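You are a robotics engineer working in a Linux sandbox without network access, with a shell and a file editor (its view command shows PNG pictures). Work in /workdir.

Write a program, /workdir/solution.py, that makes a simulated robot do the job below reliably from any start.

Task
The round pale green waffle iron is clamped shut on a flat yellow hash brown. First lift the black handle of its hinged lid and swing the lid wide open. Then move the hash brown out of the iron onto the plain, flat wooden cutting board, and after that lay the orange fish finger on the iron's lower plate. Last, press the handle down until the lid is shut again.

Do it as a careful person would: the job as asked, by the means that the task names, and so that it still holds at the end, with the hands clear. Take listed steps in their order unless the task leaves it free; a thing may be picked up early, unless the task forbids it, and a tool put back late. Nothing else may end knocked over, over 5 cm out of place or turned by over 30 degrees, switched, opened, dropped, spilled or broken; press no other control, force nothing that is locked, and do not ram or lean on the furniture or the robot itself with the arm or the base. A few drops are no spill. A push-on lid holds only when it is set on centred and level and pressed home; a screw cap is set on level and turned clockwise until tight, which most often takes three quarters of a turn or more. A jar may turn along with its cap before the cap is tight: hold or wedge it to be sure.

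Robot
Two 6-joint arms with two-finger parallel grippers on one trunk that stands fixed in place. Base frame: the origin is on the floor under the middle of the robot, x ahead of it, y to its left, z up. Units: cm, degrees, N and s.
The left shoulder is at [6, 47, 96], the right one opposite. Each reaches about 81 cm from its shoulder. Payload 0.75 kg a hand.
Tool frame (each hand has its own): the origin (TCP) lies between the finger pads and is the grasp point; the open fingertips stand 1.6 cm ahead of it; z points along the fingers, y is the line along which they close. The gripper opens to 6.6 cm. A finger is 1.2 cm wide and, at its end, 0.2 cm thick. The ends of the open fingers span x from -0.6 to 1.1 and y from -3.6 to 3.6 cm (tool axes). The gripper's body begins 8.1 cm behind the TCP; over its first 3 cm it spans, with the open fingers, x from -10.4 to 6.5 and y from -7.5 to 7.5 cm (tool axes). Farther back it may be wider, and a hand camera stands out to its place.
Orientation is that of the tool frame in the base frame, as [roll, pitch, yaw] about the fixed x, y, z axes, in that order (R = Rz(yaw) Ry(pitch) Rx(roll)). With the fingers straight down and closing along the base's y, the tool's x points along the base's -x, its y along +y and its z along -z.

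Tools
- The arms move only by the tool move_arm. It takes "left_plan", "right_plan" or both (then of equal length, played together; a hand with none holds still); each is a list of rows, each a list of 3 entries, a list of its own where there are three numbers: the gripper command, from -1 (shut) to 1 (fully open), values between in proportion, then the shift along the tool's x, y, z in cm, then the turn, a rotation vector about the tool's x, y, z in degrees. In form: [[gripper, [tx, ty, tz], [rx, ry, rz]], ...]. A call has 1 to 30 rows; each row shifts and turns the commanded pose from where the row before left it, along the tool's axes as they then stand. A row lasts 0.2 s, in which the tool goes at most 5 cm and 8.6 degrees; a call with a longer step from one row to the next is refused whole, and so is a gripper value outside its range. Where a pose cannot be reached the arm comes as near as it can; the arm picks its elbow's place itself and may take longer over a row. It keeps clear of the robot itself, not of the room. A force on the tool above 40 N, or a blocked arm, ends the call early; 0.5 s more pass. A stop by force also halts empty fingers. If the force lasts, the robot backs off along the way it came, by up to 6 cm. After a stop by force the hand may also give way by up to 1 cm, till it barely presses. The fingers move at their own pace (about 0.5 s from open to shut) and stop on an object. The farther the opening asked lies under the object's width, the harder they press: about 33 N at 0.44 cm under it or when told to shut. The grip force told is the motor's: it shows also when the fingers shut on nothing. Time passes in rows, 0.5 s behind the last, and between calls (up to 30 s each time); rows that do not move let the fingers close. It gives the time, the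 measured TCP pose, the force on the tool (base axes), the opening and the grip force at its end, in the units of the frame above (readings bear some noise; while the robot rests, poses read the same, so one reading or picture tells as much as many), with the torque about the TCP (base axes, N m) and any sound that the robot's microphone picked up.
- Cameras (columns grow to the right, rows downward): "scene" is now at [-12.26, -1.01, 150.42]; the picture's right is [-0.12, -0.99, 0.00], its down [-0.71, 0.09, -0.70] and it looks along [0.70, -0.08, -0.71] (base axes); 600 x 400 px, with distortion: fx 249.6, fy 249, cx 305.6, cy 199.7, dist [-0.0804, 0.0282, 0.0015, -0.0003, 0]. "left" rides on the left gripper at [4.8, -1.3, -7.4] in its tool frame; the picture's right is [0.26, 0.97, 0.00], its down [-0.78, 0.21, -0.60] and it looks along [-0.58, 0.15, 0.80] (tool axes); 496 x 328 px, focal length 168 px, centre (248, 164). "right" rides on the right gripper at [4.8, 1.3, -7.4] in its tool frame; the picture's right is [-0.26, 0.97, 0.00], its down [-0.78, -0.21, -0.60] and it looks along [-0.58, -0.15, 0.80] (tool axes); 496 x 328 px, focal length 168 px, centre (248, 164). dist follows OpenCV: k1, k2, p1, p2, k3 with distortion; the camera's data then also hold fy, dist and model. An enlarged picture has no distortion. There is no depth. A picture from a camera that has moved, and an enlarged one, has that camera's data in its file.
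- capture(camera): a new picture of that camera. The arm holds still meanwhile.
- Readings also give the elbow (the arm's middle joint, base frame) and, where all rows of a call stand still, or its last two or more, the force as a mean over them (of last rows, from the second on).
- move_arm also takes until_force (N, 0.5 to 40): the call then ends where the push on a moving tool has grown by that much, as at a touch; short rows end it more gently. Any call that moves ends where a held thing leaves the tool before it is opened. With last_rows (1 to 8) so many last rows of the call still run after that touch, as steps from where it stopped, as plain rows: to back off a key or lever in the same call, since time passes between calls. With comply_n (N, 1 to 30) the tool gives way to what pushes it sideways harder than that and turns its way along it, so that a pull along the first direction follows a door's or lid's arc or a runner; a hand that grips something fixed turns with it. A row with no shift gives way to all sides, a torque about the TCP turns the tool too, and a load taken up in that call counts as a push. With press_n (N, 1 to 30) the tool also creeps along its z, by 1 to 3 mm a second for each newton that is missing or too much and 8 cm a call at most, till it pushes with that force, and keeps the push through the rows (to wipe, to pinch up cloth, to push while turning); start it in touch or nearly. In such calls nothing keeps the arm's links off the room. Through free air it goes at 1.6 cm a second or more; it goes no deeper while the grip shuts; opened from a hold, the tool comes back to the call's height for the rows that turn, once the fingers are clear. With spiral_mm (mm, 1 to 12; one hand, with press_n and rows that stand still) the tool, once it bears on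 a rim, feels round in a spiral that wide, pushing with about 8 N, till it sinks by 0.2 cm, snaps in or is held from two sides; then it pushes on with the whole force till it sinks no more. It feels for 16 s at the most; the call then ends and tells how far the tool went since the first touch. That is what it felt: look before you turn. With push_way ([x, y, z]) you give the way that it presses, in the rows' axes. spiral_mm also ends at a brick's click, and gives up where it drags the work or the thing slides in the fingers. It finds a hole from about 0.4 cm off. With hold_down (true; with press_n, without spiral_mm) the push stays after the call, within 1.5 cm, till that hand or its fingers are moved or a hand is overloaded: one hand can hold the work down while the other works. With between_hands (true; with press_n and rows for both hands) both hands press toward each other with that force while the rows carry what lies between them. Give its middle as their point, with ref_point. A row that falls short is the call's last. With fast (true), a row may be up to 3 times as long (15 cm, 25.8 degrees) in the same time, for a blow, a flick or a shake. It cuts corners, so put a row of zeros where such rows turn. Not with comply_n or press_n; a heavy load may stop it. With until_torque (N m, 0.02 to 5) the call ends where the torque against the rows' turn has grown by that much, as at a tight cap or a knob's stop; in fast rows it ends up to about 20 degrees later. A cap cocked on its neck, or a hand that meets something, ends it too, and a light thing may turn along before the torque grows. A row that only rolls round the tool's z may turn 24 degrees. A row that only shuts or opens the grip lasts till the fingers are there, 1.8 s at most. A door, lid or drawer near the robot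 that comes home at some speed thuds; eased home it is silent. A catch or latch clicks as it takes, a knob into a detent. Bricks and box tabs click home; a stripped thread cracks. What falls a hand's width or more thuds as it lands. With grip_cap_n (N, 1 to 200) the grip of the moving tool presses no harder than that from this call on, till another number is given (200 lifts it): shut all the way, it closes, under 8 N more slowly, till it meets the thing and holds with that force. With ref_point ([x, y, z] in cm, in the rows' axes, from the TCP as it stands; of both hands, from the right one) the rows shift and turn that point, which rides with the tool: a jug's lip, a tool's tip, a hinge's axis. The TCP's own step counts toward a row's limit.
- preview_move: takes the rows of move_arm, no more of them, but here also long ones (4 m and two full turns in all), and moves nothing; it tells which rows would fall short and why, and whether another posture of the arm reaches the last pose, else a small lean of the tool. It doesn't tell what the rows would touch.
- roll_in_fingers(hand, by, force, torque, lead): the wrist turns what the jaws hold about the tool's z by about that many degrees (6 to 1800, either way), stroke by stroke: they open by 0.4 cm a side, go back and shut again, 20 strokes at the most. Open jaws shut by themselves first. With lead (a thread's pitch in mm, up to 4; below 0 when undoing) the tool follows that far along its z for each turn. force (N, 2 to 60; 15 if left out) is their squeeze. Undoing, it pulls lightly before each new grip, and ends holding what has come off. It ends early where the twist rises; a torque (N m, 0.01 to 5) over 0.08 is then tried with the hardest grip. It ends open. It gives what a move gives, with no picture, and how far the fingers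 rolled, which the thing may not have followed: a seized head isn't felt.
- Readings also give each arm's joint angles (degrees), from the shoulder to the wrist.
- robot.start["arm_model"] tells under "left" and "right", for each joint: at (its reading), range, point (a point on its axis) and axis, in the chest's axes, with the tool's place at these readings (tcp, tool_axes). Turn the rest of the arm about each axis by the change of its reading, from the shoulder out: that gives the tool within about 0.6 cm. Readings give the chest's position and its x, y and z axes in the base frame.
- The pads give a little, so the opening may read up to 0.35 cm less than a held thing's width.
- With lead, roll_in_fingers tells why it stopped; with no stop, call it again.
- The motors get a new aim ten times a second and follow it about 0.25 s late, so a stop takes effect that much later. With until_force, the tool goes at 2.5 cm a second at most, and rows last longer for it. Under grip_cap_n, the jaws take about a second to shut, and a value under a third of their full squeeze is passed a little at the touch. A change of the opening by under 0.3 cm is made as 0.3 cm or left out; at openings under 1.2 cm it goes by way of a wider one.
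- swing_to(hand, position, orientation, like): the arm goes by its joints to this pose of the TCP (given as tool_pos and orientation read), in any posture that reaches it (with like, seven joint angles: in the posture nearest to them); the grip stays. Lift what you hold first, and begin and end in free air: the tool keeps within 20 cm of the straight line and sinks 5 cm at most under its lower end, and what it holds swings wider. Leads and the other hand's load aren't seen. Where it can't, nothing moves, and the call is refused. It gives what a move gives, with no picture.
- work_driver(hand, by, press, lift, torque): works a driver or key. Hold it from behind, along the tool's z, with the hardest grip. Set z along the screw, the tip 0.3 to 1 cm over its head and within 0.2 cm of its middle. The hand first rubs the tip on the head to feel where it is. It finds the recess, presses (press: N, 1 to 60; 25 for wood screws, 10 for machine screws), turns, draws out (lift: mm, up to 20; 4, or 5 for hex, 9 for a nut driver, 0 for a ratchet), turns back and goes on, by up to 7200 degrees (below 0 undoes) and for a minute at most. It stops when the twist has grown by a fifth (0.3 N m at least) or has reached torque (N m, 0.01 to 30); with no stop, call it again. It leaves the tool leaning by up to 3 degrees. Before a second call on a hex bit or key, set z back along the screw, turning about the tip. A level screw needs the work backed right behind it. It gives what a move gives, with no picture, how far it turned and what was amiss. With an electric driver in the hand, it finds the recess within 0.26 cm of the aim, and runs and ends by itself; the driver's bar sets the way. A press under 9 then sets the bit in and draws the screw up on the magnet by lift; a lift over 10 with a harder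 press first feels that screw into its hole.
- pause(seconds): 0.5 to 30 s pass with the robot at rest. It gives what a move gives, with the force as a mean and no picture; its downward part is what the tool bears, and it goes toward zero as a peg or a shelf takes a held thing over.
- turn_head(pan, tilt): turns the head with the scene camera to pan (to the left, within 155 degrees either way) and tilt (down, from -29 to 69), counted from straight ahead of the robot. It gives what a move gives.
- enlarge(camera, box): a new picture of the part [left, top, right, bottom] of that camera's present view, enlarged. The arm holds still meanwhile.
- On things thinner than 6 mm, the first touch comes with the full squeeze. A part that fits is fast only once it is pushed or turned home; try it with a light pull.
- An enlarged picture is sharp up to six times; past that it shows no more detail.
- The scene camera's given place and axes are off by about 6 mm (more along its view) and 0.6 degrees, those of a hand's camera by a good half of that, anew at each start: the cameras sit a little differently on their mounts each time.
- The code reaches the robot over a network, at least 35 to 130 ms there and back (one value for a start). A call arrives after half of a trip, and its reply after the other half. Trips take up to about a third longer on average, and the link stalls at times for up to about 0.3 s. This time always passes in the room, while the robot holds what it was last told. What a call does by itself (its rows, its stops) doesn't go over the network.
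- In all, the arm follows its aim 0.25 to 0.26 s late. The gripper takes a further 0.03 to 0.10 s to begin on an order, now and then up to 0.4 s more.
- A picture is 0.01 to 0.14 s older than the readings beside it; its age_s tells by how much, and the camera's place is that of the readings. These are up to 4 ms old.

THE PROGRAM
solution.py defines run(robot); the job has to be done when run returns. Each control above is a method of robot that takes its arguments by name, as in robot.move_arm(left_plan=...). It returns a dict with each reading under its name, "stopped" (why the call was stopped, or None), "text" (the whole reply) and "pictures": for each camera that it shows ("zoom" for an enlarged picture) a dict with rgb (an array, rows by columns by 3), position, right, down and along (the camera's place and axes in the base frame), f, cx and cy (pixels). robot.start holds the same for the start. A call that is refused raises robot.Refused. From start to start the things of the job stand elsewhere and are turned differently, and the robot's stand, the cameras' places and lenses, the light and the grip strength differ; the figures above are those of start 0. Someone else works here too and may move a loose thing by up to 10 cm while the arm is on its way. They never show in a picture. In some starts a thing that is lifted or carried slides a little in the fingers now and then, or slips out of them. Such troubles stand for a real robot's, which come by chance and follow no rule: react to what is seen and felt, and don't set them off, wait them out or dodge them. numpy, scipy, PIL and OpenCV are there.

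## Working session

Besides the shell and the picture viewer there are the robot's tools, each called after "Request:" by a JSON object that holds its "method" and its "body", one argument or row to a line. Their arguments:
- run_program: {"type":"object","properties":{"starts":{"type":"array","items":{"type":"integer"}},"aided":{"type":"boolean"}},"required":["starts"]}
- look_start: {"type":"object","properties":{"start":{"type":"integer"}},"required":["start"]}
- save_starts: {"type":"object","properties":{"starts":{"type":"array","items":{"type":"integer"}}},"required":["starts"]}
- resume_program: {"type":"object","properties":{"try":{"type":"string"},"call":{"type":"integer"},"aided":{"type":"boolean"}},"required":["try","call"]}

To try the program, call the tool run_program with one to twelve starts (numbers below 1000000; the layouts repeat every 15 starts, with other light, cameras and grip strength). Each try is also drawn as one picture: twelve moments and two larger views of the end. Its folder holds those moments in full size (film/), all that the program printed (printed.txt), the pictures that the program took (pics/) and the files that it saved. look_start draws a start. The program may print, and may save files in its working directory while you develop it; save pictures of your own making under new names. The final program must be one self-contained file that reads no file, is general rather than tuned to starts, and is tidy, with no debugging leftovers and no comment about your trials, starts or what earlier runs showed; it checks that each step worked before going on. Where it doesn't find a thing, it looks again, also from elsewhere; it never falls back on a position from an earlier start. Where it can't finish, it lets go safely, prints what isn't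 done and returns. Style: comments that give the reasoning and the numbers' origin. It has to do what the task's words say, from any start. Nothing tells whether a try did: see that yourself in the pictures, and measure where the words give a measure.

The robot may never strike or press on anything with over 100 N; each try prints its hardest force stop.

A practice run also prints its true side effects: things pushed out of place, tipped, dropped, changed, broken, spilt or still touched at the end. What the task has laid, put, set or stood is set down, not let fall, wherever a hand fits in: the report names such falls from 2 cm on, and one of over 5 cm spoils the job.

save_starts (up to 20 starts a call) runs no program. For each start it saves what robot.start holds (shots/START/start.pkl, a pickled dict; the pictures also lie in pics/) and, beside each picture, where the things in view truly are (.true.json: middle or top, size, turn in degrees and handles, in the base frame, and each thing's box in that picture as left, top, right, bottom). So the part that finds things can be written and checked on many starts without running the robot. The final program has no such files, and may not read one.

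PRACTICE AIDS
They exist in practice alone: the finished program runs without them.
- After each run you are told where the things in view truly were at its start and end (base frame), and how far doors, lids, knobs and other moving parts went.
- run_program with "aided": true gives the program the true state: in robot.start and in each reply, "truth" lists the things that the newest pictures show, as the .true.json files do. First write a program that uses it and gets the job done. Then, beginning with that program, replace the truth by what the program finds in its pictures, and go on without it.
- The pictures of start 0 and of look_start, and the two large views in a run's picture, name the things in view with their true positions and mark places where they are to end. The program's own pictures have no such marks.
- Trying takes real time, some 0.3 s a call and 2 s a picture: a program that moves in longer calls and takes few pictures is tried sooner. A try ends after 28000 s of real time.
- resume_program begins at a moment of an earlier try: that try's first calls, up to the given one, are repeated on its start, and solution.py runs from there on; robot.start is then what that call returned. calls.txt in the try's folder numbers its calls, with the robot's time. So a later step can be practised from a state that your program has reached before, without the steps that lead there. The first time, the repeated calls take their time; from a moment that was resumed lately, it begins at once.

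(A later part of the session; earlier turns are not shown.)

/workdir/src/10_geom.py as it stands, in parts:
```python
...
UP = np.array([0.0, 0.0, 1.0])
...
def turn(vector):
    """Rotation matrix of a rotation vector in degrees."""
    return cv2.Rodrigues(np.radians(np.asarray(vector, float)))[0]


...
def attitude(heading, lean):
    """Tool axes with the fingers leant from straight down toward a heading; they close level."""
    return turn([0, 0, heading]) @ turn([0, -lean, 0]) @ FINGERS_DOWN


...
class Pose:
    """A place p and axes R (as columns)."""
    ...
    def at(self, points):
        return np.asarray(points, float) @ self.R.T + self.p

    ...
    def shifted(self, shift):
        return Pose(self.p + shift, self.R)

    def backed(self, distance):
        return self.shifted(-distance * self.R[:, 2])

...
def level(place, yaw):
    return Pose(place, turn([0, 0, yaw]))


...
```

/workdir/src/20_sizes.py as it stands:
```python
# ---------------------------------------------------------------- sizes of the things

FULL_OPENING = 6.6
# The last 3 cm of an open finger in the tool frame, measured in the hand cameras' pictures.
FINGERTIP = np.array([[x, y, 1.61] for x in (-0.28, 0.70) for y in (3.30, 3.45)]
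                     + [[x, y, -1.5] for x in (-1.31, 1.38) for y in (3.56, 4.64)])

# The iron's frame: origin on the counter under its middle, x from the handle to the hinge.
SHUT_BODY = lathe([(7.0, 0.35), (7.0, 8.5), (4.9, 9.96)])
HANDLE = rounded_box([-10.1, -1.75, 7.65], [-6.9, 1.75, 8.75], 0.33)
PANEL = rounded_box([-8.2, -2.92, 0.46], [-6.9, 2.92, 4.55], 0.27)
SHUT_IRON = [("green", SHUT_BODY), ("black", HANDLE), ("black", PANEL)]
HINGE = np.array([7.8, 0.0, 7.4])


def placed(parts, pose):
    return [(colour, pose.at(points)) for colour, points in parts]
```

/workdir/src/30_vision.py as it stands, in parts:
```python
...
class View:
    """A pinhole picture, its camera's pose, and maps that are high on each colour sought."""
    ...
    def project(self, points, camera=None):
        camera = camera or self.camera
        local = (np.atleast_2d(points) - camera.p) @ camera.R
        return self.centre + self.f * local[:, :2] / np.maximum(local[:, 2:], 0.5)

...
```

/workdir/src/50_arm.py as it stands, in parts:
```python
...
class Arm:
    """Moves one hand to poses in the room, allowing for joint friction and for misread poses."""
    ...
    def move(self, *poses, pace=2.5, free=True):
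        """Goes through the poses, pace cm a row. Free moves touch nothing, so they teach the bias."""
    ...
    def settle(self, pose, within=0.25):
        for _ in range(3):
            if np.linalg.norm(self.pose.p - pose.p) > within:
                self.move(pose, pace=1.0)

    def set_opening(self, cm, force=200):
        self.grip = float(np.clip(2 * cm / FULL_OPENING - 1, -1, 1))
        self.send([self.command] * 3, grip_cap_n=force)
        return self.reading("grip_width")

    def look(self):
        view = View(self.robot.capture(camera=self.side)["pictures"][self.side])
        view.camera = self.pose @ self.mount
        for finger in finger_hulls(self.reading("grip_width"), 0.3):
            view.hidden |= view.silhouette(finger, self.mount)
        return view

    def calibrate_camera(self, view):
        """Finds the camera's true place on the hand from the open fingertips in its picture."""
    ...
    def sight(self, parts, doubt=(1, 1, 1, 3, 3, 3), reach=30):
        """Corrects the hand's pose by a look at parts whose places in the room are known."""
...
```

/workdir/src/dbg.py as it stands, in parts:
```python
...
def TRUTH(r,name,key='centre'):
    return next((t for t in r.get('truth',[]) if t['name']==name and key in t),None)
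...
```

```bash
cd /workdir && cut -c1-260 runs/007_start0/printed.txt | head -120; ls runs/007_start0 runs/007_start0/pics
```

```text
True [ 4.64 -1.11 -7.17]
True [ 4.94  1.07 -7.67]
1.2 l p[ 30.06  47.06 115.84] c-r[0. 0. 0.] F[-1.0, -1.2, -1.8] w4.0/0.0 q4 90.8 q6 108.8 lid -0.0 H[38.2, 2.0, 99.2] 
5.6 l p[ 36.37   9.46 101.68] c-r[-0.26 -0.09 -0.22] F[1.0, -1.0, 5.7] w4.0/0.0 q4 122.0 q6 35.3 lid -0.0 H[38.2, 2.0, 99.2] iron [47.0, 2.0, 94.6] -90.0 t0 
  dbg01 sight left [ 0.06  0.23  0.27 -0.98  1.14  1.6 ] 0.92
6.9 l p[ 37.08   6.68 100.62] c-r[ 0.08 -0.32  0.28] F[-7.8, 9.2, 2.0] w4.0/0.1 q4 117.2 q6 34.7 lid -0.0 H[38.2, 2.0, 99.2] iron [47.0, 2.0, 94.6] -90.0 t0 
  dbg02 sight left [ 0.06  0.08 -0.08 -0.27 -0.04 -0.07] 0.89
12.3 r p[ 30.06 -46.93 115.82] c-r[ 0.   -0.03  0.  ] F[-0.8, -1.0, -1.6] w0.0/4.2 q4 90.7 q6 108.9 lid -0.0 H[38.2, 2.0, 99.2] iron [47.0, 2.0, 94.6] -90.0 t0 
16.9 r p[ 37.32  -6.06 101.86] c-r[-0.25  0.18 -0.25] F[3.1, 1.8, 7.2] w0.0/3.5 q4 104.0 q6 26.6 lid -0.0 H[38.2, 2.0, 99.2] iron [47.0, 2.0, 94.6] -90.0 t0 
  dbg03 sight right [-0.49  0.04 -0.56 -2.39 -0.42  0.23] 0.92
18.3 r p[38.68 -2.5  99.12] c-r[0.01 0.43 0.6 ] F[-10.2, -11.7, -0.2] w0.0/3.9 q4 97.6 q6 25.1 lid -0.0 H[38.2, 2.0, 99.2] iron [47.0, 2.0, 94.6] -90.0 t0 
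  dbg04 sight right [-0.03 -0.03 -0.14  0.12  0.01  0.26] 0.91
19.1 r p[38.72 -2.43 99.32] c-r[-0.1   0.18  2.49] F[4.7, 2.3, -5.3] w0.0/3.7 q4 97.5 q6 24.5 lid -0.0 H[38.2, 2.0, 99.2] iron [47.0, 2.0, 94.6] -90.0 t0 
20.3 r p[39.25 -1.25 97.69] c-r[0.05 0.45 0.6 ] F[-10.9, -11.7, 1.1] w0.0/4.2 q4 95.8 q6 23.0 lid -0.0 H[38.2, 2.0, 99.2] iron [47.0, 2.0, 94.6] -90.0 t0 
21.7 r p[39.44 -0.94 97.17] c-r[-0.34 -0.08 -1.29] F[2.1, -0.6, 10.1] w0.0/4.2 q4 96.6 q6 20.4 lid -0.0 H[38.2, 2.0, 99.2] iron [47.0, 2.0, 94.6] -90.0 t0 
23.6 r p[39.4  -0.46 97.06] c-r[-0.33 -0.56 -3.19] F[-0.4, -1.4, 21.3] w0.0/4.0 q4 97.9 q6 17.3 lid -0.0 H[38.2, 2.0, 99.2] iron [47.0, 2.0, 94.6] -90.0 t0 
25.5 l p[37.97  2.97 99.07] c-r[ 0.08 -0.31  0.4 ] F[-7.4, 9.8, 1.5] w4.0/0.1 q4 110.5 q6 32.0 lid -0.0 H[38.2, 2.0, 99.2] iron [47.0, 2.0, 94.6] -90.0 t0 
err [0.12 0.31 0.19] [-1.25  1.1   1.53]
27.3 l p[38.05  2.77 99.44] c-r[-0.   -0.11  0.03] F[-5.2, 6.3, 1.0] w1.92/23.2 q4 109.9 q6 31.9 lid -0.0 H[38.2, 2.0, 99.2] iron [47.0, 2.0, 94.6] -90.0 t0 
28.6 l p[38.04  2.83 99.48] c-r[0.22 0.2  3.04] F[3.6, -8.0, -15.1] w1.98/24.6 q4 109.8 q6 31.4 lid 0.1 H[38.2, 2.0, 99.2] iron [47.0, 2.0, 94.6] -90.0 t0 
29.9 l p[ 38.2    2.96 101.29] c-r[0.08 0.05 2.47] F[0.3, -3.8, -10.4] w1.78/18.4 q4 109.1 q6 32.0 lid 6.5 H[38.4, 2.0, 101.1] iron [47.0, 2.0, 94.6] -90.0 t0 
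31.2 l p[ 38.41   3.   102.27] c-r[0.15 0.09 2.29] F[2.2, -0.9, -8.3] w1.68/20.0 q4 108.5 q6 31.8 lid 9.9 H[38.6, 2.0, 102.0] iron [47.0, 2.0, 94.6] -90.0 t0 
32.6 l p[ 38.65   3.04 103.06] c-r[0.12 0.07 2.36] F[-1.3, 4.0, -8.2] w1.64/18.3 q4 107.6 q6 31.7 lid 12.7 H[38.8, 2.0, 102.8] iron [47.0, 2.0, 94.6] -90.0 t0 
33.8 l p[ 39.     3.09 104.09] c-r[-0.11 -0.    2.24] F[-0.8, 0.6, -9.0] w1.51/27.2 q4 106.8 q6 31.9 lid 16.5 H[39.1, 2.0, 103.9] iron [47.0, 2.0, 94.6] -90.0 t0 
34.9 l p[ 39.26   3.1  104.78] c-r[-0.09  0.01  2.38] F[-1.2, 3.4, -8.6] w1.44/25.4 q4 106.0 q6 32.3 lid 19.1 H[39.4, 2.0, 104.6] iron [47.0, 2.0, 94.6] -90.0 t0 
36.1 l p[ 39.65   3.09 105.7 ] c-r[-0.01  0.1   2.23] F[-2.6, 4.3, -9.1] w1.38/23.4 q4 104.8 q6 31.8 lid 22.6 H[39.8, 2.0, 105.5] iron [47.0, 2.0, 94.6] -90.0 t0 
39.3 r p[ 36.31  -7.82 103.66] c-r[-0.26 -0.38  1.31] F[11.2, 12.1, 1.2] w0.0/3.6 q4 105.8 q6 29.2 lid 23.2 H[39.9, 2.0, 105.7] iron [47.0, 2.0, 94.6] -90.0 t0 
43.2 r p[ 30.01 -46.75 115.97] c-r[ 0.04 -0.21  0.14] F[-9.7, 1.9, -13.2] w0.0/3.6 q4 88.0 q6 110.3 lid 23.6 H[39.9, 2.0, 105.8] iron [47.0, 2.0, 94.6] -90.0 t0 
44.4 l p[ 39.97   3.12 106.46] c-r[-0.09  0.05  2.36] F[-4.6, 0.5, -9.2] w1.32/20.6 q4 103.9 q6 32.1 lid 25.5 H[40.2, 2.0, 106.3] iron [47.0, 2.0, 94.6] -90.0 t0 
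45.5 l p[ 40.41   2.9  107.13] c-r[0.37 0.   0.77] F[-14.1, 10.2, -2.1] w1.3/20.3 q4 102.5 q6 32.1 lid 28.1 H[40.6, 1.8, 107.0] iron [47.0, 1.9, 94.6] -89.0 t0 
47.9 l p[ 42.2    2.89 109.52] c-r[0.35 0.04 0.71] F[-14.9, 11.2, -2.2] w1.18/33.4 q4 98.0 q6 32.3 lid 38.8 H[42.4, 1.8, 109.5] iron [47.0, 1.9, 94.6] -90.0 t0 
49.7 l p[ 44.16   2.68 111.12] c-r[0.67 0.32 1.05] F[-14.8, 8.0, -4.3] w1.18/32.8 q4 93.6 q6 32.0 lid 46.8 H[44.5, 1.6, 111.1] iron [47.3, 1.7, 94.7] -86.0 t1 
51.7 l p[ 46.7    2.65 112.53] c-r[0.6  0.37 1.21] F[-13.6, 8.3, -4.8] w1.18/32.8 q4 88.4 q6 31.3 lid 55.3 H[47.1, 1.6, 112.6] iron [48.0, 1.5, 94.7] -80.0 t1 
54.0 l p[ 49.67   2.72 113.63] c-r[0.34 0.31 1.3 ] F[-14.3, 9.6, -5.5] w1.18/33.2 q4 83.1 q6 30.1 lid 64.9 H[50.2, 1.7, 113.8] iron [48.8, 1.3, 94.6] -73.0 t0 
55.7 l p[ 52.66   3.01 114.47] c-r[0.2  0.04 1.09] F[-16.4, 13.3, -5.7] w1.18/33.5 q4 77.9 q6 28.6 lid 75.2 H[53.3, 2.1, 114.7] iron [49.3, 0.4, 94.6] -67.0 t0 
57.8 l p[ 55.76   3.12 114.78] c-r[ 0.02 -0.05  0.9 ] F[-16.1, 12.6, -3.5] w1.18/33.4 q4 72.6 q6 26.0 lid 85.6 H[56.5, 2.2, 115.0] iron [49.9, -1.1, 94.6] -62.0 t0 
59.2 l p[ 57.19   3.22 114.73] c-r[ 0.04 -0.14  0.81] F[-16.4, 13.2, -1.7] w1.18/33.2 q4 70.2 q6 24.9 lid 90.8 H[58.0, 2.4, 115.0] iron [50.2, -1.9, 94.7] -60.0 t1 
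60.5 l p[ 58.     3.2  114.64] c-r[-0.24 -0.5   0.76] F[-14.0, 13.5, -1.2] w1.19/33.1 q4 68.7 q6 23.9 lid 93.8 H[58.9, 2.4, 114.9] iron [50.3, -2.5, 94.7] -59.0 t1 
62.6 l p[ 57.95   3.11 114.63] c-r[0. 0. 0.] F[-3.3, 1.8, -1.5] w3.98/0.0 q4 68.7 q6 23.9 lid 93.9 H[58.7, 2.5, 114.9] iron [50.3, -2.4, 94.6] -59.0 t0  left hand out of reach, approached as far as the arm can: row 1 (row 1: the arm can't take that pose from t
63.9 l p[ 54.32   7.71 115.49] c-r[-0.38  0.81  1.57] F[15.0, -10.3, 0.2] w3.98/0.1 q4 85.8 q6 27.9 lid 93.9 H[58.7, 2.5, 114.9] iron [50.3, -2.4, 94.6] -59.0 t0 
70.4 l p[ 35.22  30.6  114.73] c-r[-0.1   0.48  0.47] F[9.6, -2.8, 9.3] w3.98/0.1 q4 101.2 q6 71.1 lid 93.9 H[58.7, 2.5, 114.9] iron [50.3, -2.4, 94.6] -59.0 t0 
{'name': 'waffle iron lid', 'centre': [58.4, 2.4, 106.3], 'handles': [[58.7, 2.5, 114.9]], 'moves': 'turns', 'axis': [-0.51, 0.86, 0.0], 'pivot': [57.0, 1.5, 98.4], 'now': 93.9, 'shut_open': [0.0, 100.0]}
{'name': 'hash brown', 'centre': [50.5, -2.3, 96.6], 'size': [6.2, 5.4, 1.6], 'yaw': -59.0, 'tilt': 0, 'foot_top_z': [95.8, 97.4]}
runs/007_start0:
calls.txt
dbg01.png
dbg02.png
dbg03.png
dbg04.png
film
film.png
pics
printed.txt
solution.py

runs/007_start0/pics:
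000_left.json
000_left.png
000_right.json
000_right.png
000_scene.json
000_scene.png
004_left.json
004_left.png
006_left.json
006_left.png
010_right.json
010_right.png
013_right.json
013_right.png
019_right.json
019_right.png
021_left.json
021_left.png
023_left.json
023_left.png
024_zoom.json
024_zoom.png
039_left.json
039_left.png
044_left.json
044_left.png
051_left.json
051_left.png
055_left.json
055_left.png
058_zoom.json
058_zoom.png
059_zoom.json
059_zoom.png
```

```bash
cd /workdir/runs/007_start0/pics && python3 /workdir/mont.py /workdir/tmp/m.png 3 600 024_zoom.png 058_zoom.png 059_zoom.png 019_right.png 023_left.png 039_left.png 044_left.png 051_left.png 055_left.png; cd /workdir; cat geo.py; cat lib.py; cat mont.py
```

```text
from core import *
import pickle, itertools
from scipy.spatial import cKDTree
np.set_printoptions(precision=2,suppress=True,linewidth=200)
class R_: pass
rb=R_(); rb.start=pickle.load(open('shots/0/start.pkl','rb'))
arms={s:Arm(rb,s) for s in ('left','right')}
def grid(x,y,z,d=0.8):
    return np.array(list(itertools.product(*[np.linspace(a,b,max(2,int((b-a)/d)+2)) for a,b in (x,y,z)])))
def hand(w,side):
    P=[]
    for z in np.arange(1.6,-8.2,-0.6):
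        t=np.interp(z,[-8.1,-3.4,1.6],[3.6,3.2,0.2]); x0=np.interp(z,[-3.4,1.6],[-2,-0.3]); x1=np.interp(z,[-3.4,1.6],[1.9,0.7])
        for s in (1,-1): P+=[[x,s*(w/2+y),z] for x in np.linspace(x0,x1,4) for y in np.linspace(0,t,4)]
    cy=-1.3 if side=='left' else 1.3
    body=np.vstack([grid((-2.8,2.8),(-7.5,7.5),(-11.5,-8.1),1.3),grid((-10.4,-2),(-2.3,2.3),(-13,-8.1),1.3),grid((2,6.5),(cy-1.3,cy+1.3),(-10,-6.5),1.3),grid((-3,3),(-3.5,3.5),(-17,-11),1.5),grid((-4.5,4.5),(-4.5,4.5),(-24,-17),2)])
    return np.array(P),body
def solve(a,pose):
    q=np.array(a.zero); last=a.home
    for p in a.home.toward(pose,12,25):
        q=a.joints_for(p,q)
        if q is None: return None
    return q
import numpy as np, cv2, json, pickle
from scipy.spatial.transform import Rotation as Rot
from scipy.optimize import least_squares
np.set_printoptions(precision=2,suppress=True,linewidth=160)
def loadpic(path):
    d=json.load(open(path+'.json')); d={k:(np.array(v) if isinstance(v,list) else v) for k,v in d.items()}
    d['rgb']=cv2.imread(path+'.png')[:,:,::-1].copy(); return d
def camR(p): return np.column_stack([p['right'],p['down'],p['along']])
def proj(p,X,C=None,R=None):
    C=p['position'] if C is None else C; R=camR(p) if R is None else R
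    c=(np.atleast_2d(X)-C)@R
    return np.column_stack([p['cx']+p['f']*c[:,0]/c[:,2],p['cy']+p['f']*c[:,1]/c[:,2]])
def ray(p,u,v): return camR(p)@np.array([(u-p['cx'])/p['f'],(v-p['cy'])/p['f'],1])
def hit(p,u,v,z):
    d=ray(p,u,v); return p['position']+d*(z-p['position'][2])/d[2]
import sys,cv2,numpy as np
def mont(files,out,cols=3,w=600,rot=False):
    ims=[]
    for f in files:
        im=cv2.imread(f)
        if rot and ('right' in f or 'left' in f): im=im[::-1,::-1].copy()
        im=cv2.resize(im,(w,int(w*2/3)),interpolation=cv2.INTER_CUBIC if im.shape[1]<w else cv2.INTER_AREA)
        cv2.putText(im,'/'.join(f.split('/')[-3:]).replace('/pics','').replace('.png',''),(5,18),0,0.55,(0,0,255),2)
        ims.append(im)
    while len(ims)%cols: ims.append(np.zeros_like(ims[0]))
    cv2.imwrite(out,np.vstack([np.hstack(ims[i:i+cols]) for i in range(0,len(ims),cols)]))
if __name__=='__main__':
    mont(sys.argv[4:],sys.argv[1],int(sys.argv[2]),int(sys.argv[3]))
```

View /workdir/tmp/m.png

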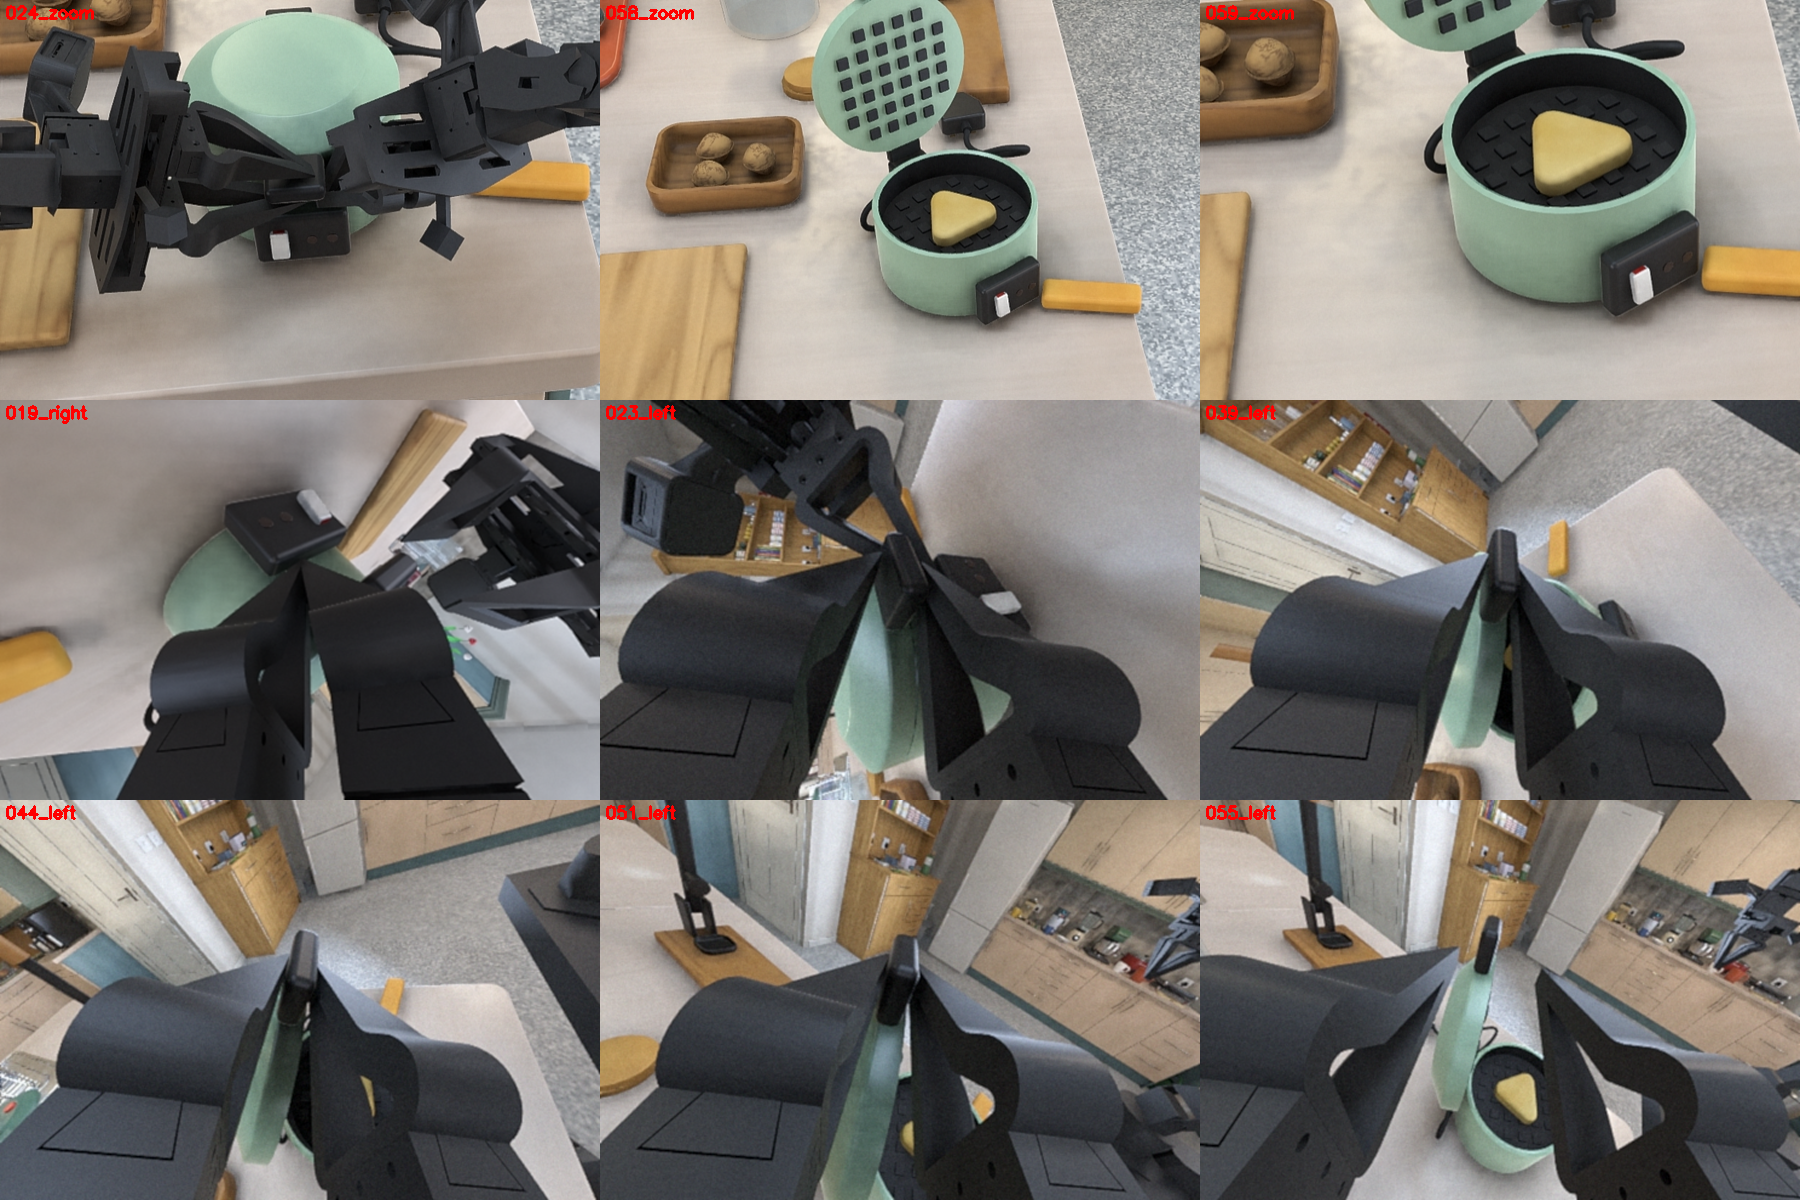

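```bash
cd /workdir && cat > t2.py <<'EOF'
def run(robot):
    lid=TRUTH(robot.start,'waffle iron lid'); iron=level(np.array(lid['pivot'])-HINGE,0)
    arms={s:Arm(robot,s) for s in ('left','right')}
    for s,a in arms.items(): print(a.calibrate_camera(View(robot.start['pictures'][s])),a.mount.p)
    side='left' if iron.p[1]>0 else 'right'; a=arms[side]; sg=-1 if side=='left' else 1; b=arms['left' if side=='right' else 'right']
    def hold(ang,a0=75,a1=55):
        lid=turn([0,ang,0]); s=np.clip(ang/100,0,1)
        z=attitude(sg*(a0+(a1-a0)*s*s),70+18*s)[:,2]; n=lid[:,2]
        y=n-z*(n@z); y*=sg/np.linalg.norm(y)
        return iron@Pose(HINGE+lid@(np.array([-9.0,-sg*1.0,8.2])-HINGE),np.column_stack([np.cross(y,z),y,z]))
    G=hold(0); parts=placed(SHUT_IRON,iron)
    a.set_opening(3.2)
    a.move(G.backed(8).shifted(6*UP),G.backed(7)); a.sight(parts)
    a.move(G.backed(4),pace=1.5); a.sight(parts); a.settle(G.backed(4))
    R=attitude(-sg*66,48)@turn([0,0,-sg*40]); P=iron@Pose(np.array([-7.7,sg*2.2,4.55])-R@[0.6,0,1.6],R)
    b.set_opening(0,5)
    b.move(P.backed(8).shifted(5*UP),P.backed(7)); b.sight(parts)
    b.move(P.backed(2).shifted(UP),pace=1.5); b.sight(parts); b.settle(P.backed(2).shifted(UP))
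    b.move(P.shifted(0.7*UP),pace=0.8); b.settle(P.shifted(0.7*UP))
    b.move(P.shifted(-2*UP),pace=0.5,free=False); b.look()
    a.move(G,pace=0.8); a.settle(G); a.look()
    c=View(robot.start['pictures']['scene'])
    def zoom(X,hw):
        u,v=c.project(X)[0]; return robot.enlarge(camera='scene',box=[int(u-hw),int(v-hw*2/3),int(u+hw),int(v+hw*2/3)])
    last=0
    for ang in np.arange(2,32,2):
        a.move(hold(ang),pace=0.5,free=False); last=ang
        t=TRUTH(a.reply,'waffle iron'); l=TRUTH(a.reply,'waffle iron lid')
        if l['now']>4: print('RELEASED at',ang); break
        if t['centre'][2]>95.2:
            print('IRON LIFTS'); a.move(G,pace=0.7,free=False); a.set_opening(4); a.move(G.backed(5)); return
        if ang>=4: b.move(P.shifted(-(1.5+0.3*ang)*UP),pace=0.5,free=False)
    b.move(P.shifted(-2*UP),pace=0.5,free=False)
    for ang in [20,30,45,60,75,85,92,98,101]:
        if ang<=last: continue
        a.move(*[hold(x) for x in np.linspace(last,ang,5)[1:]],pace=1,free=False); last=ang
        if ang in (30,60,101): a.look()
    b.move(P.shifted(0.7*UP),P.backed(10),pace=1); b.move(b.home)
    a.move(hold(98),pace=1,free=False)
    a.move(hold(98).backed(6)); a.look()
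    a.move(Pose([35,-sg*30,115],attitude(sg*30,30)))
    zoom(iron.at([0,0,12]),85); z=zoom(iron.at([0,0,5]),40)
    for t in z['truth']:
        if 'hash' in t['name'] or 'lid' in t['name']: print(t)
    a.move(hold(98).backed(6)); a.move(hold(98),pace=1); last=98
    for ang in [85,70,50,30,15,8,4,0,-2,-4,-6,-8,-10,-12,-14,-16]:
        if ang>=0: a.move(*[hold(x) for x in np.linspace(last,ang,5)[1:]],pace=1,free=False); last=ang
        else: a.move(G.shifted(0.3*ang*UP),pace=0.5,free=False)
        t=TRUTH(a.reply,'waffle iron'); l=TRUTH(a.reply,'waffle iron lid')
        if l['now']<0.3 or t['tilt']>3: break
    a.look()
    a.move(G,pace=1); a.move(G.backed(6)); a.move(Pose([35,-sg*30,115],attitude(sg*30,30))); zoom(iron.at([0,0,5]),50)
EOF
cat src/10_geom.py src/20_sizes.py src/30_vision.py src/50_arm.py src/dbg.py t2.py > solution.py
```

```text
(no output)
```

Request:
{"method": "run_program", "body": {
  "starts": [1,9,2],
  "aided": true
}}

```text
start 1: the program ran to its end; ended at 110 s after 65 calls; force stops 0; side effects: none; picture: runs/008_start1/film.png
truly, at the start (base frame, cm): waffle iron lid middle [46.8, 7.0, 99.5], turned to -0.0 degrees (shut 0.0, open 100.0); small wooden board top [44.0, 28.0, 92.2], turned 0.0 degrees; fish finger middle [33.1, -7.0, 91.8], turned -142.0 degrees; small wooden board middle [44.0, 28.0, 91.6], turned 0.0 degrees; juice glass middle [63.0, 64.0, 95.3], turned -90.0 degrees
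truly, at the end (base frame, cm): waffle iron lid middle [46.9, 6.9, 99.5], turned to -0.0 degrees (shut 0.0, open 100.0); small wooden board top [44.0, 28.0, 92.2], turned 0.0 degrees; fish finger middle [33.1, -7.0, 91.8], turned -142.0 degrees; small wooden board middle [44.0, 28.0, 91.6], turned 0.0 degrees; waffle iron switch middle [38.6, 8.2, 93.6], turned to -11.0 degrees (shut -11.0, open 11.0); waffle iron middle [47.2, 6.9, 94.6], turned -89.0 degrees; walnut middle [62.8, 25.5, 92.9], turned -120.0 degrees; walnut middle [65.0, 21.0, 92.9], turned 0.0 degrees; oak nut tray middle [65.0, 24.0, 92.5], turned -90.0 degrees; waffle iron cord middle [55.1, 3.0, 94.4]; walnut middle [67.2, 25.5, 92.9], turned 120.0 degrees; baking unit top drawer middle [49.5, 16.8, 77.1], slid to 0.0 (shut 0.0, open 37.0)
truly, parts that move: waffle iron lid turns from 0 (shut) to 100 (open) degrees: -0 at the start, -0 to 100 on the way, -0 at the end; waffle iron switch turns from -11 (shut) to 11 (open) degrees: -11 at the start, -11 to -11 on the way, -11 at the end; baking unit top drawer slides from 0 (shut) to 370 (open) mm: 0 at the start, 0 to 0 on the way, 0 at the end
7] w3.2/0.0 q4 90.3 q6 40.8 lid 100.0 H[58.7, 7.0, 114.6] iron [47.2, 6.9, 94.6] -90.0 t0 
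84.7 l p[ 57.88   7.94 114.83] c-r[ 0.07 -0.19  0.38] F[-15.7, 10.5, -2.2] w3.2/0.0 q4 74.9 q6 35.6 lid 100.0 H[58.7, 7.0, 114.6] iron [47.2, 6.9, 94.6] -90.0 t0 
86.9 l p[ 54.66   8.17 114.67] c-r[-1.34 -0.    2.56] F[21.2, -11.1, 0.0] w3.24/1.2 q4 80.1 q6 39.4 lid 91.0 H[56.1, 6.9, 115.0] iron [47.2, 6.9, 94.6] -90.0 t0 
89.2 l p[ 50.49   8.42 114.23] c-r[-1.44 -0.26  2.02] F[19.9, -8.2, -0.1] w3.24/1.0 q4 87.9 q6 41.5 lid 76.5 H[51.9, 6.9, 114.7] iron [47.2, 6.9, 94.6] -90.0 t0 
92.2 l p[ 44.99   8.12 111.86] c-r[-1.01  0.01  1.48] F[16.8, -6.8, 0.1] w3.24/0.7 q4 97.7 q6 43.4 lid 55.9 H[46.3, 6.9, 112.6] iron [47.2, 6.9, 94.6] -90.0 t0 
94.6 l p[ 40.94   8.09 107.8 ] c-r[-0.62  0.01  1.14] F[14.1, -7.1, -1.0] w3.2/0.4 q4 106.9 q6 42.8 lid 35.5 H[41.9, 6.8, 108.7] iron [47.2, 6.9, 94.6] -90.0 t0 
96.8 l p[ 38.97   8.03 103.91] c-r[-0.2  -0.14 -0.58] F[1.1, 0.2, 6.6] w3.2/0.4 q4 112.5 q6 41.8 lid 19.1 H[39.5, 6.8, 104.6] iron [47.2, 6.9, 94.6] -90.0 t0 
98.2 l p[ 38.52   7.98 101.93] c-r[-0.26 -0.09 -0.59] F[1.4, 2.2, 6.9] w3.2/0.6 q4 114.2 q6 41.4 lid 11.3 H[38.9, 6.8, 102.4] iron [47.2, 6.9, 94.6] -90.0 t0 
99.5 l p[ 38.22   8.04 100.67] c-r[-0.14 -0.14 -0.49] F[0.4, 2.1, 6.7] w3.2/0.3 q4 115.4 q6 41.1 lid 6.4 H[38.6, 6.8, 101.0] iron [47.2, 6.9, 94.6] -90.0 t0 
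100.9 l p[38.17  8.   99.59] c-r[-0.19 -0.1  -0.58] F[1.6, 1.7, 7.1] w3.2/0.1 q4 116.0 q6 40.8 lid 2.3 H[38.4, 6.8, 99.9] iron [47.2, 6.9, 94.6] -90.0 t0 
102.1 l p[38.2   7.98 99.43] c-r[-0.18 -0.06 -1.05] F[0.2, 1.8, 11.2] w3.28/2.0 q4 116.3 q6 41.1 lid 1.9 H[38.4, 6.8, 99.8] iron [47.2, 6.9, 94.6] -90.0 t0 
103.3 l p[38.21  7.95 99.31] c-r[-0.33 -0.09 -1.41] F[-0.1, 0.1, 12.4] w3.31/4.1 q4 116.6 q6 42.0 lid 1.6 H[38.4, 6.8, 99.7] iron [47.2, 6.9, 94.6] -89.0 t0 
104.7 l p[38.21  7.92 98.87] c-r[-0.22 -0.01 -1.66] F[-0.3, 3.2, 13.6] w3.31/3.9 q4 116.9 q6 42.3 lid 0.1 H[38.4, 6.8, 99.2] iron [47.2, 6.9, 94.6] -89.0 t0  heard: click
105.5 l p[38.12  7.97 98.91] c-r[ 0.01 -0.21  2.18] F[-0.1, -0.8, -8.9] w3.2/0.1 q4 116.2 q6 41.1 lid -0.0 H[38.4, 6.8, 99.2] iron [47.2, 6.9, 94.6] -89.0 t0 
106.7 l p[ 36.64  13.49 101.43] c-r[-0.33  0.12  1.12] F[12.0, -8.6, -3.9] w3.2/0.2 q4 124.1 q6 45.4 lid -0.0 H[38.4, 6.8, 99.2] iron [47.2, 6.9, 94.6] -89.0 t0 
109.9 l p[ 34.77  29.83 114.93] c-r[-0.27  0.16  1.07] F[3.3, -0.3, -8.4] w3.2/0.1 q4 104.0 q6 65.7 lid -0.0 H[38.4, 6.8, 99.2] iron [47.2, 6.9, 94.6] -89.0 t0

start 9: the program ran to its end; ended at 122 s after 70 calls; force stops 0; side effects: none; picture: runs/008_start9/film.png
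truly, at the start (base frame, cm): waffle iron lid middle [51.8, -3.0, 99.5], turned to -0.0 degrees (shut 0.0, open 100.0); small wooden board top [49.0, 18.0, 92.2], turned 0.0 degrees; fish finger middle [45.2, -18.5, 91.8], turned 50.0 degrees; small wooden board middle [49.0, 18.0, 91.6], turned 0.0 degrees; juice glass middle [68.0, 54.0, 95.3], turned -90.0 degrees
truly, at the end (base frame, cm): waffle iron lid middle [51.8, -3.0, 99.5], turned to -0.0 degrees (shut 0.0, open 100.0); small wooden board top [49.0, 18.0, 92.2], turned 0.0 degrees; fish finger middle [45.2, -18.5, 91.8], turned 50.0 degrees; waffle iron switch middle [43.5, -1.6, 93.6], turned to -11.0 degrees (shut -11.0, open 11.0); waffle iron middle [52.0, -3.0, 94.6], turned -90.0 degrees; waffle iron cord middle [60.0, -7.0, 94.4]; small wooden board middle [49.0, 18.0, 91.6], turned 0.0 degrees; juice glass middle [68.0, 54.0, 95.3], turned -90.0 degrees
truly, parts that move: waffle iron lid turns from 0 (shut) to 100 (open) degrees: -0 at the start, -0 to 100 on the way, -0 at the end; waffle iron switch turns from -11 (shut) to 11 (open) degrees: -11 at the start, -11 to -11 on the way, -11 at the end; baking unit top drawer slides from 0 (shut) to 370 (open) mm: 0 at the start, 0 to 0 on the way, 0 at the end
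0.0 H[63.6, -3.0, 114.6] iron [52.2, -3.0, 94.6] -90.0 t0 
96.7 r p[ 59.78  -4.41 114.66] c-r[-1.5   0.2   3.06] F[24.0, 12.3, -0.5] w3.24/1.4 q4 62.9 q6 31.9 lid 90.6 H[60.9, -3.0, 115.0] iron [52.1, -3.0, 94.6] -90.0 t0 
99.2 r p[ 55.61  -4.66 114.16] c-r[-1.59  0.45  2.54] F[20.0, 8.2, -1.5] w3.24/0.9 q4 72.7 q6 34.8 lid 75.7 H[56.5, -3.0, 114.7] iron [52.1, -3.0, 94.6] -90.0 t0 
102.3 r p[ 50.    -4.3  111.92] c-r[-1.04  0.14  1.91] F[17.6, 10.5, 0.4] w3.23/0.9 q4 84.5 q6 36.7 lid 54.9 H[51.0, -3.0, 112.4] iron [52.1, -3.0, 94.6] -90.0 t0 
104.7 r p[ 45.83  -4.09 107.63] c-r[-0.55 -0.04  1.69] F[15.0, 7.6, -1.7] w3.23/0.7 q4 94.6 q6 36.7 lid 34.0 H[46.5, -3.0, 108.3] iron [52.1, -3.0, 94.6] -90.0 t0 
106.9 r p[ 43.96  -3.88 103.74] c-r[-0.23 -0.03 -0.45] F[1.7, 0.1, 6.1] w3.21/0.3 q4 99.7 q6 35.9 lid 18.2 H[44.3, -3.0, 104.3] iron [52.1, -3.0, 94.6] -90.0 t0 
108.3 r p[ 43.47  -3.97 101.9 ] c-r[-0.25  0.06 -0.6 ] F[1.3, -0.6, 5.7] w3.23/0.1 q4 101.4 q6 35.8 lid 11.2 H[43.7, -3.0, 102.4] iron [52.1, -3.0, 94.6] -90.0 t0 
109.8 r p[ 43.3   -4.02 100.68] c-r[-0.26  0.1  -0.54] F[3.2, 0.8, 5.5] w3.23/1.4 q4 102.4 q6 35.5 lid 6.7 H[43.5, -3.0, 101.1] iron [52.1, -3.0, 94.6] -90.0 t0 
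111.2 r p[43.17 -4.06 99.51] c-r[-0.23  0.14 -0.55] F[-0.4, -3.7, 5.9] w3.23/1.0 q4 103.4 q6 35.0 lid 2.3 H[43.3, -3.0, 99.9] iron [52.1, -3.0, 94.6] -90.0 t0 
112.2 r p[43.21 -3.99 99.38] c-r[-0.39  0.12 -0.95] F[0.7, -0.5, 9.4] w3.25/2.3 q4 103.4 q6 35.4 lid 2.1 H[43.3, -3.0, 99.8] iron [52.1, -3.0, 94.6] -90.0 t0 
113.4 r p[43.24 -3.88 99.26] c-r[-0.42  0.01 -1.43] F[-0.1, -1.4, 11.1] w3.29/2.6 q4 103.5 q6 36.1 lid 1.8 H[43.3, -3.0, 99.7] iron [52.1, -3.0, 94.6] -90.0 t0 
114.8 r p[43.22 -3.84 99.04] c-r[-0.29 -0.09 -1.88] F[2.2, -3.1, 12.3] w3.31/3.9 q4 103.7 q6 36.2 lid 1.1 H[43.3, -3.0, 99.5] iron [52.1, -3.0, 94.6] -90.0 t0 
116.5 r p[43.26 -3.75 98.7 ] c-r[-0.33 -0.18 -2.14] F[-0.5, -1.6, 16.1] w3.34/4.4 q4 104.0 q6 36.3 lid 0.0 H[43.3, -3.0, 99.2] iron [52.1, -3.0, 94.6] -90.0 t0  heard: click
117.6 r p[43.07 -4.01 99.03] c-r[0.01 0.22 2.44] F[0.0, 0.8, -7.9] w3.19/0.0 q4 103.3 q6 35.1 lid -0.0 H[43.2, -3.0, 99.2] iron [52.0, -3.0, 94.6] -90.0 t0 
118.8 r p[ 41.66  -9.35 101.24] c-r[-0.3  -0.26  1.52] F[11.0, 9.3, -4.7] w3.19/0.0 q4 112.4 q6 39.7 lid -0.0 H[43.2, -3.0, 99.2] iron [52.0, -3.0, 94.6] -90.0 t0 
122.0 r p[ 34.74 -29.85 114.87] c-r[-0.31 -0.19  1.01] F[2.6, 0.8, -6.9] w3.19/0.0 q4 103.5 q6 69.3 lid -0.0 H[43.2, -3.0, 99.2] iron [52.0, -3.0, 94.6] -90.0 t0

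start 2: the program ran to its end; ended at 113 s after 64 calls; force stops 0; side effects: none; picture: runs/008_start2/film.png
truly, at the start (base frame, cm): waffle iron lid middle [46.8, 2.0, 99.5], turned to -0.0 degrees (shut 0.0, open 100.0); small wooden board top [44.0, 23.0, 92.2], turned 0.0 degrees; fish finger middle [31.8, -7.3, 91.8], turned 93.0 degrees; small wooden board middle [44.0, 23.0, 91.6], turned 0.0 degrees; juice glass middle [63.0, 59.0, 95.3], turned -90.0 degrees
truly, at the end (base frame, cm): waffle iron lid middle [47.0, 1.6, 99.5], turned to -0.0 degrees (shut 0.0, open 100.0); small wooden board top [44.0, 23.0, 92.2], turned 0.0 degrees; fish finger middle [31.8, -7.3, 91.8], turned 93.0 degrees; small wooden board middle [44.0, 23.0, 91.6], turned 0.0 degrees; waffle iron switch middle [38.6, 2.6, 93.6], turned to -11.0 degrees (shut -11.0, open 11.0); walnut middle [62.8, 20.5, 92.9], turned -120.0 degrees; waffle iron middle [47.2, 1.6, 94.6], turned -87.0 degrees; oak nut tray middle [65.0, 19.0, 92.5], turned -90.0 degrees; walnut middle [65.0, 16.0, 92.9], turned 0.0 degrees; walnut middle [67.2, 20.5, 92.9], turned 120.0 degrees; waffle iron cord middle [55.2, -2.0, 94.4]; baking unit top drawer middle [49.5, 11.8, 77.1], slid to 0.0 (shut 0.0, open 37.0); juice glass middle [63.0, 59.0, 95.3], turned -90.0 degrees
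truly, parts that move: waffle iron lid turns from 0 (shut) to 100 (open) degrees: -0 at the start, -0 to 100 on the way, -0 at the end; waffle iron switch turns from -11 (shut) to 11 (open) degrees: -11 at the start, -11 to -11 on the way, -11 at the end; baking unit top drawer slides from 0 (shut) to 370 (open) mm: 0 at the start, 0 to 0 on the way, 0 at the end
1 q4 86.4 q6 26.0 lid 100.0 H[58.7, 2.2, 114.6] iron [47.2, 1.6, 94.6] -87.0 t0 
86.3 l p[ 57.98   3.01 114.84] c-r[-0.06 -0.1   0.57] F[-14.0, 10.5, -0.9] w3.2/0.2 q4 69.9 q6 21.4 lid 100.0 H[58.7, 2.2, 114.6] iron [47.2, 1.6, 94.6] -87.0 t0 
88.8 l p[ 54.67   3.36 114.79] c-r[-1.45 -0.02  2.83] F[20.3, -11.3, -2.1] w3.22/1.1 q4 76.7 q6 24.4 lid 90.5 H[55.9, 2.1, 115.0] iron [47.2, 1.6, 94.6] -87.0 t0 
91.2 l p[ 50.31   3.48 114.24] c-r[-1.35 -0.15  2.38] F[18.3, -9.6, -0.4] w3.22/1.6 q4 84.9 q6 27.8 lid 75.0 H[51.5, 1.8, 114.6] iron [47.2, 1.6, 94.6] -87.0 t0 
94.3 l p[ 45.03   3.25 111.9 ] c-r[-1.13  0.05  1.84] F[15.1, -9.7, -1.8] w3.22/1.2 q4 94.8 q6 29.8 lid 54.5 H[46.0, 1.6, 112.4] iron [47.2, 1.6, 94.6] -87.0 t0 
96.9 l p[ 40.85   3.24 107.77] c-r[-0.75 -0.01  1.51] F[12.7, -9.2, -0.7] w3.22/0.7 q4 104.3 q6 30.5 lid 33.7 H[41.7, 1.3, 108.3] iron [47.2, 1.6, 94.6] -87.0 t0 
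99.3 l p[ 38.85   3.15 103.74] c-r[-0.3  -0.17 -0.29] F[0.4, -1.0, 5.3] w3.22/0.6 q4 109.4 q6 30.9 lid 17.7 H[39.5, 1.2, 104.2] iron [47.2, 1.6, 94.6] -87.0 t0 
100.7 l p[ 38.33   3.11 101.73] c-r[-0.15 -0.05 -0.36] F[1.6, -0.4, 5.5] w3.21/0.6 q4 111.0 q6 30.6 lid 10.4 H[38.8, 1.2, 102.2] iron [47.2, 1.6, 94.6] -87.0 t0 
102.2 l p[ 38.18   3.03 100.58] c-r[-0.3  -0.03 -0.27] F[0.9, -0.1, 6.2] w3.21/0.3 q4 111.7 q6 30.8 lid 6.3 H[38.6, 1.2, 101.0] iron [47.2, 1.6, 94.6] -87.0 t0 
103.7 l p[38.1   3.07 99.51] c-r[-0.31 -0.07 -0.37] F[1.4, -0.1, 7.0] w3.21/0.1 q4 112.4 q6 30.9 lid 2.4 H[38.5, 1.2, 99.9] iron [47.2, 1.6, 94.6] -87.0 t0 
104.7 l p[38.11  3.03 99.32] c-r[-0.32 -0.03 -0.78] F[-0.7, 0.7, 9.0] w3.25/2.3 q4 112.7 q6 31.4 lid 2.0 H[38.5, 1.2, 99.8] iron [47.2, 1.6, 94.6] -87.0 t0 
105.9 l p[38.11  2.98 99.12] c-r[-0.31  0.03 -1.17] F[-2.3, 2.9, 10.5] w3.3/3.0 q4 112.9 q6 32.2 lid 1.7 H[38.5, 1.2, 99.7] iron [47.2, 1.6, 94.6] -87.0 t0 
107.4 l p[38.13  2.95 98.66] c-r[-0.33  0.06 -1.31] F[-3.0, 3.1, 11.8] w3.3/3.5 q4 113.2 q6 32.9 lid 0.2 H[38.4, 1.2, 99.3] iron [47.2, 1.6, 94.6] -87.0 t0  heard: click
108.4 l p[38.03  3.16 99.05] c-r[-0.02 -0.26  2.37] F[1.4, 1.3, -9.1] w3.2/0.1 q4 112.6 q6 31.0 lid -0.0 H[38.4, 1.2, 99.2] iron [47.2, 1.6, 94.6] -87.0 t0 
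109.7 l p[ 36.68   8.45 101.43] c-r[-0.32  0.13  1.28] F[10.0, -10.7, -3.3] w3.2/0.0 q4 121.0 q6 34.5 lid -0.0 H[38.4, 1.2, 99.2] iron [47.2, 1.6, 94.6] -87.0 t0 
112.9 l p[ 34.72  29.64 114.84] c-r[-0.27  0.3   0.96] F[2.0, -1.6, -7.0] w3.2/0.0 q4 100.3 q6 71.9 lid -0.0 H[38.4, 1.2, 99.2] iron [47.2, 1.6, 94.6] -87.0 t0
```

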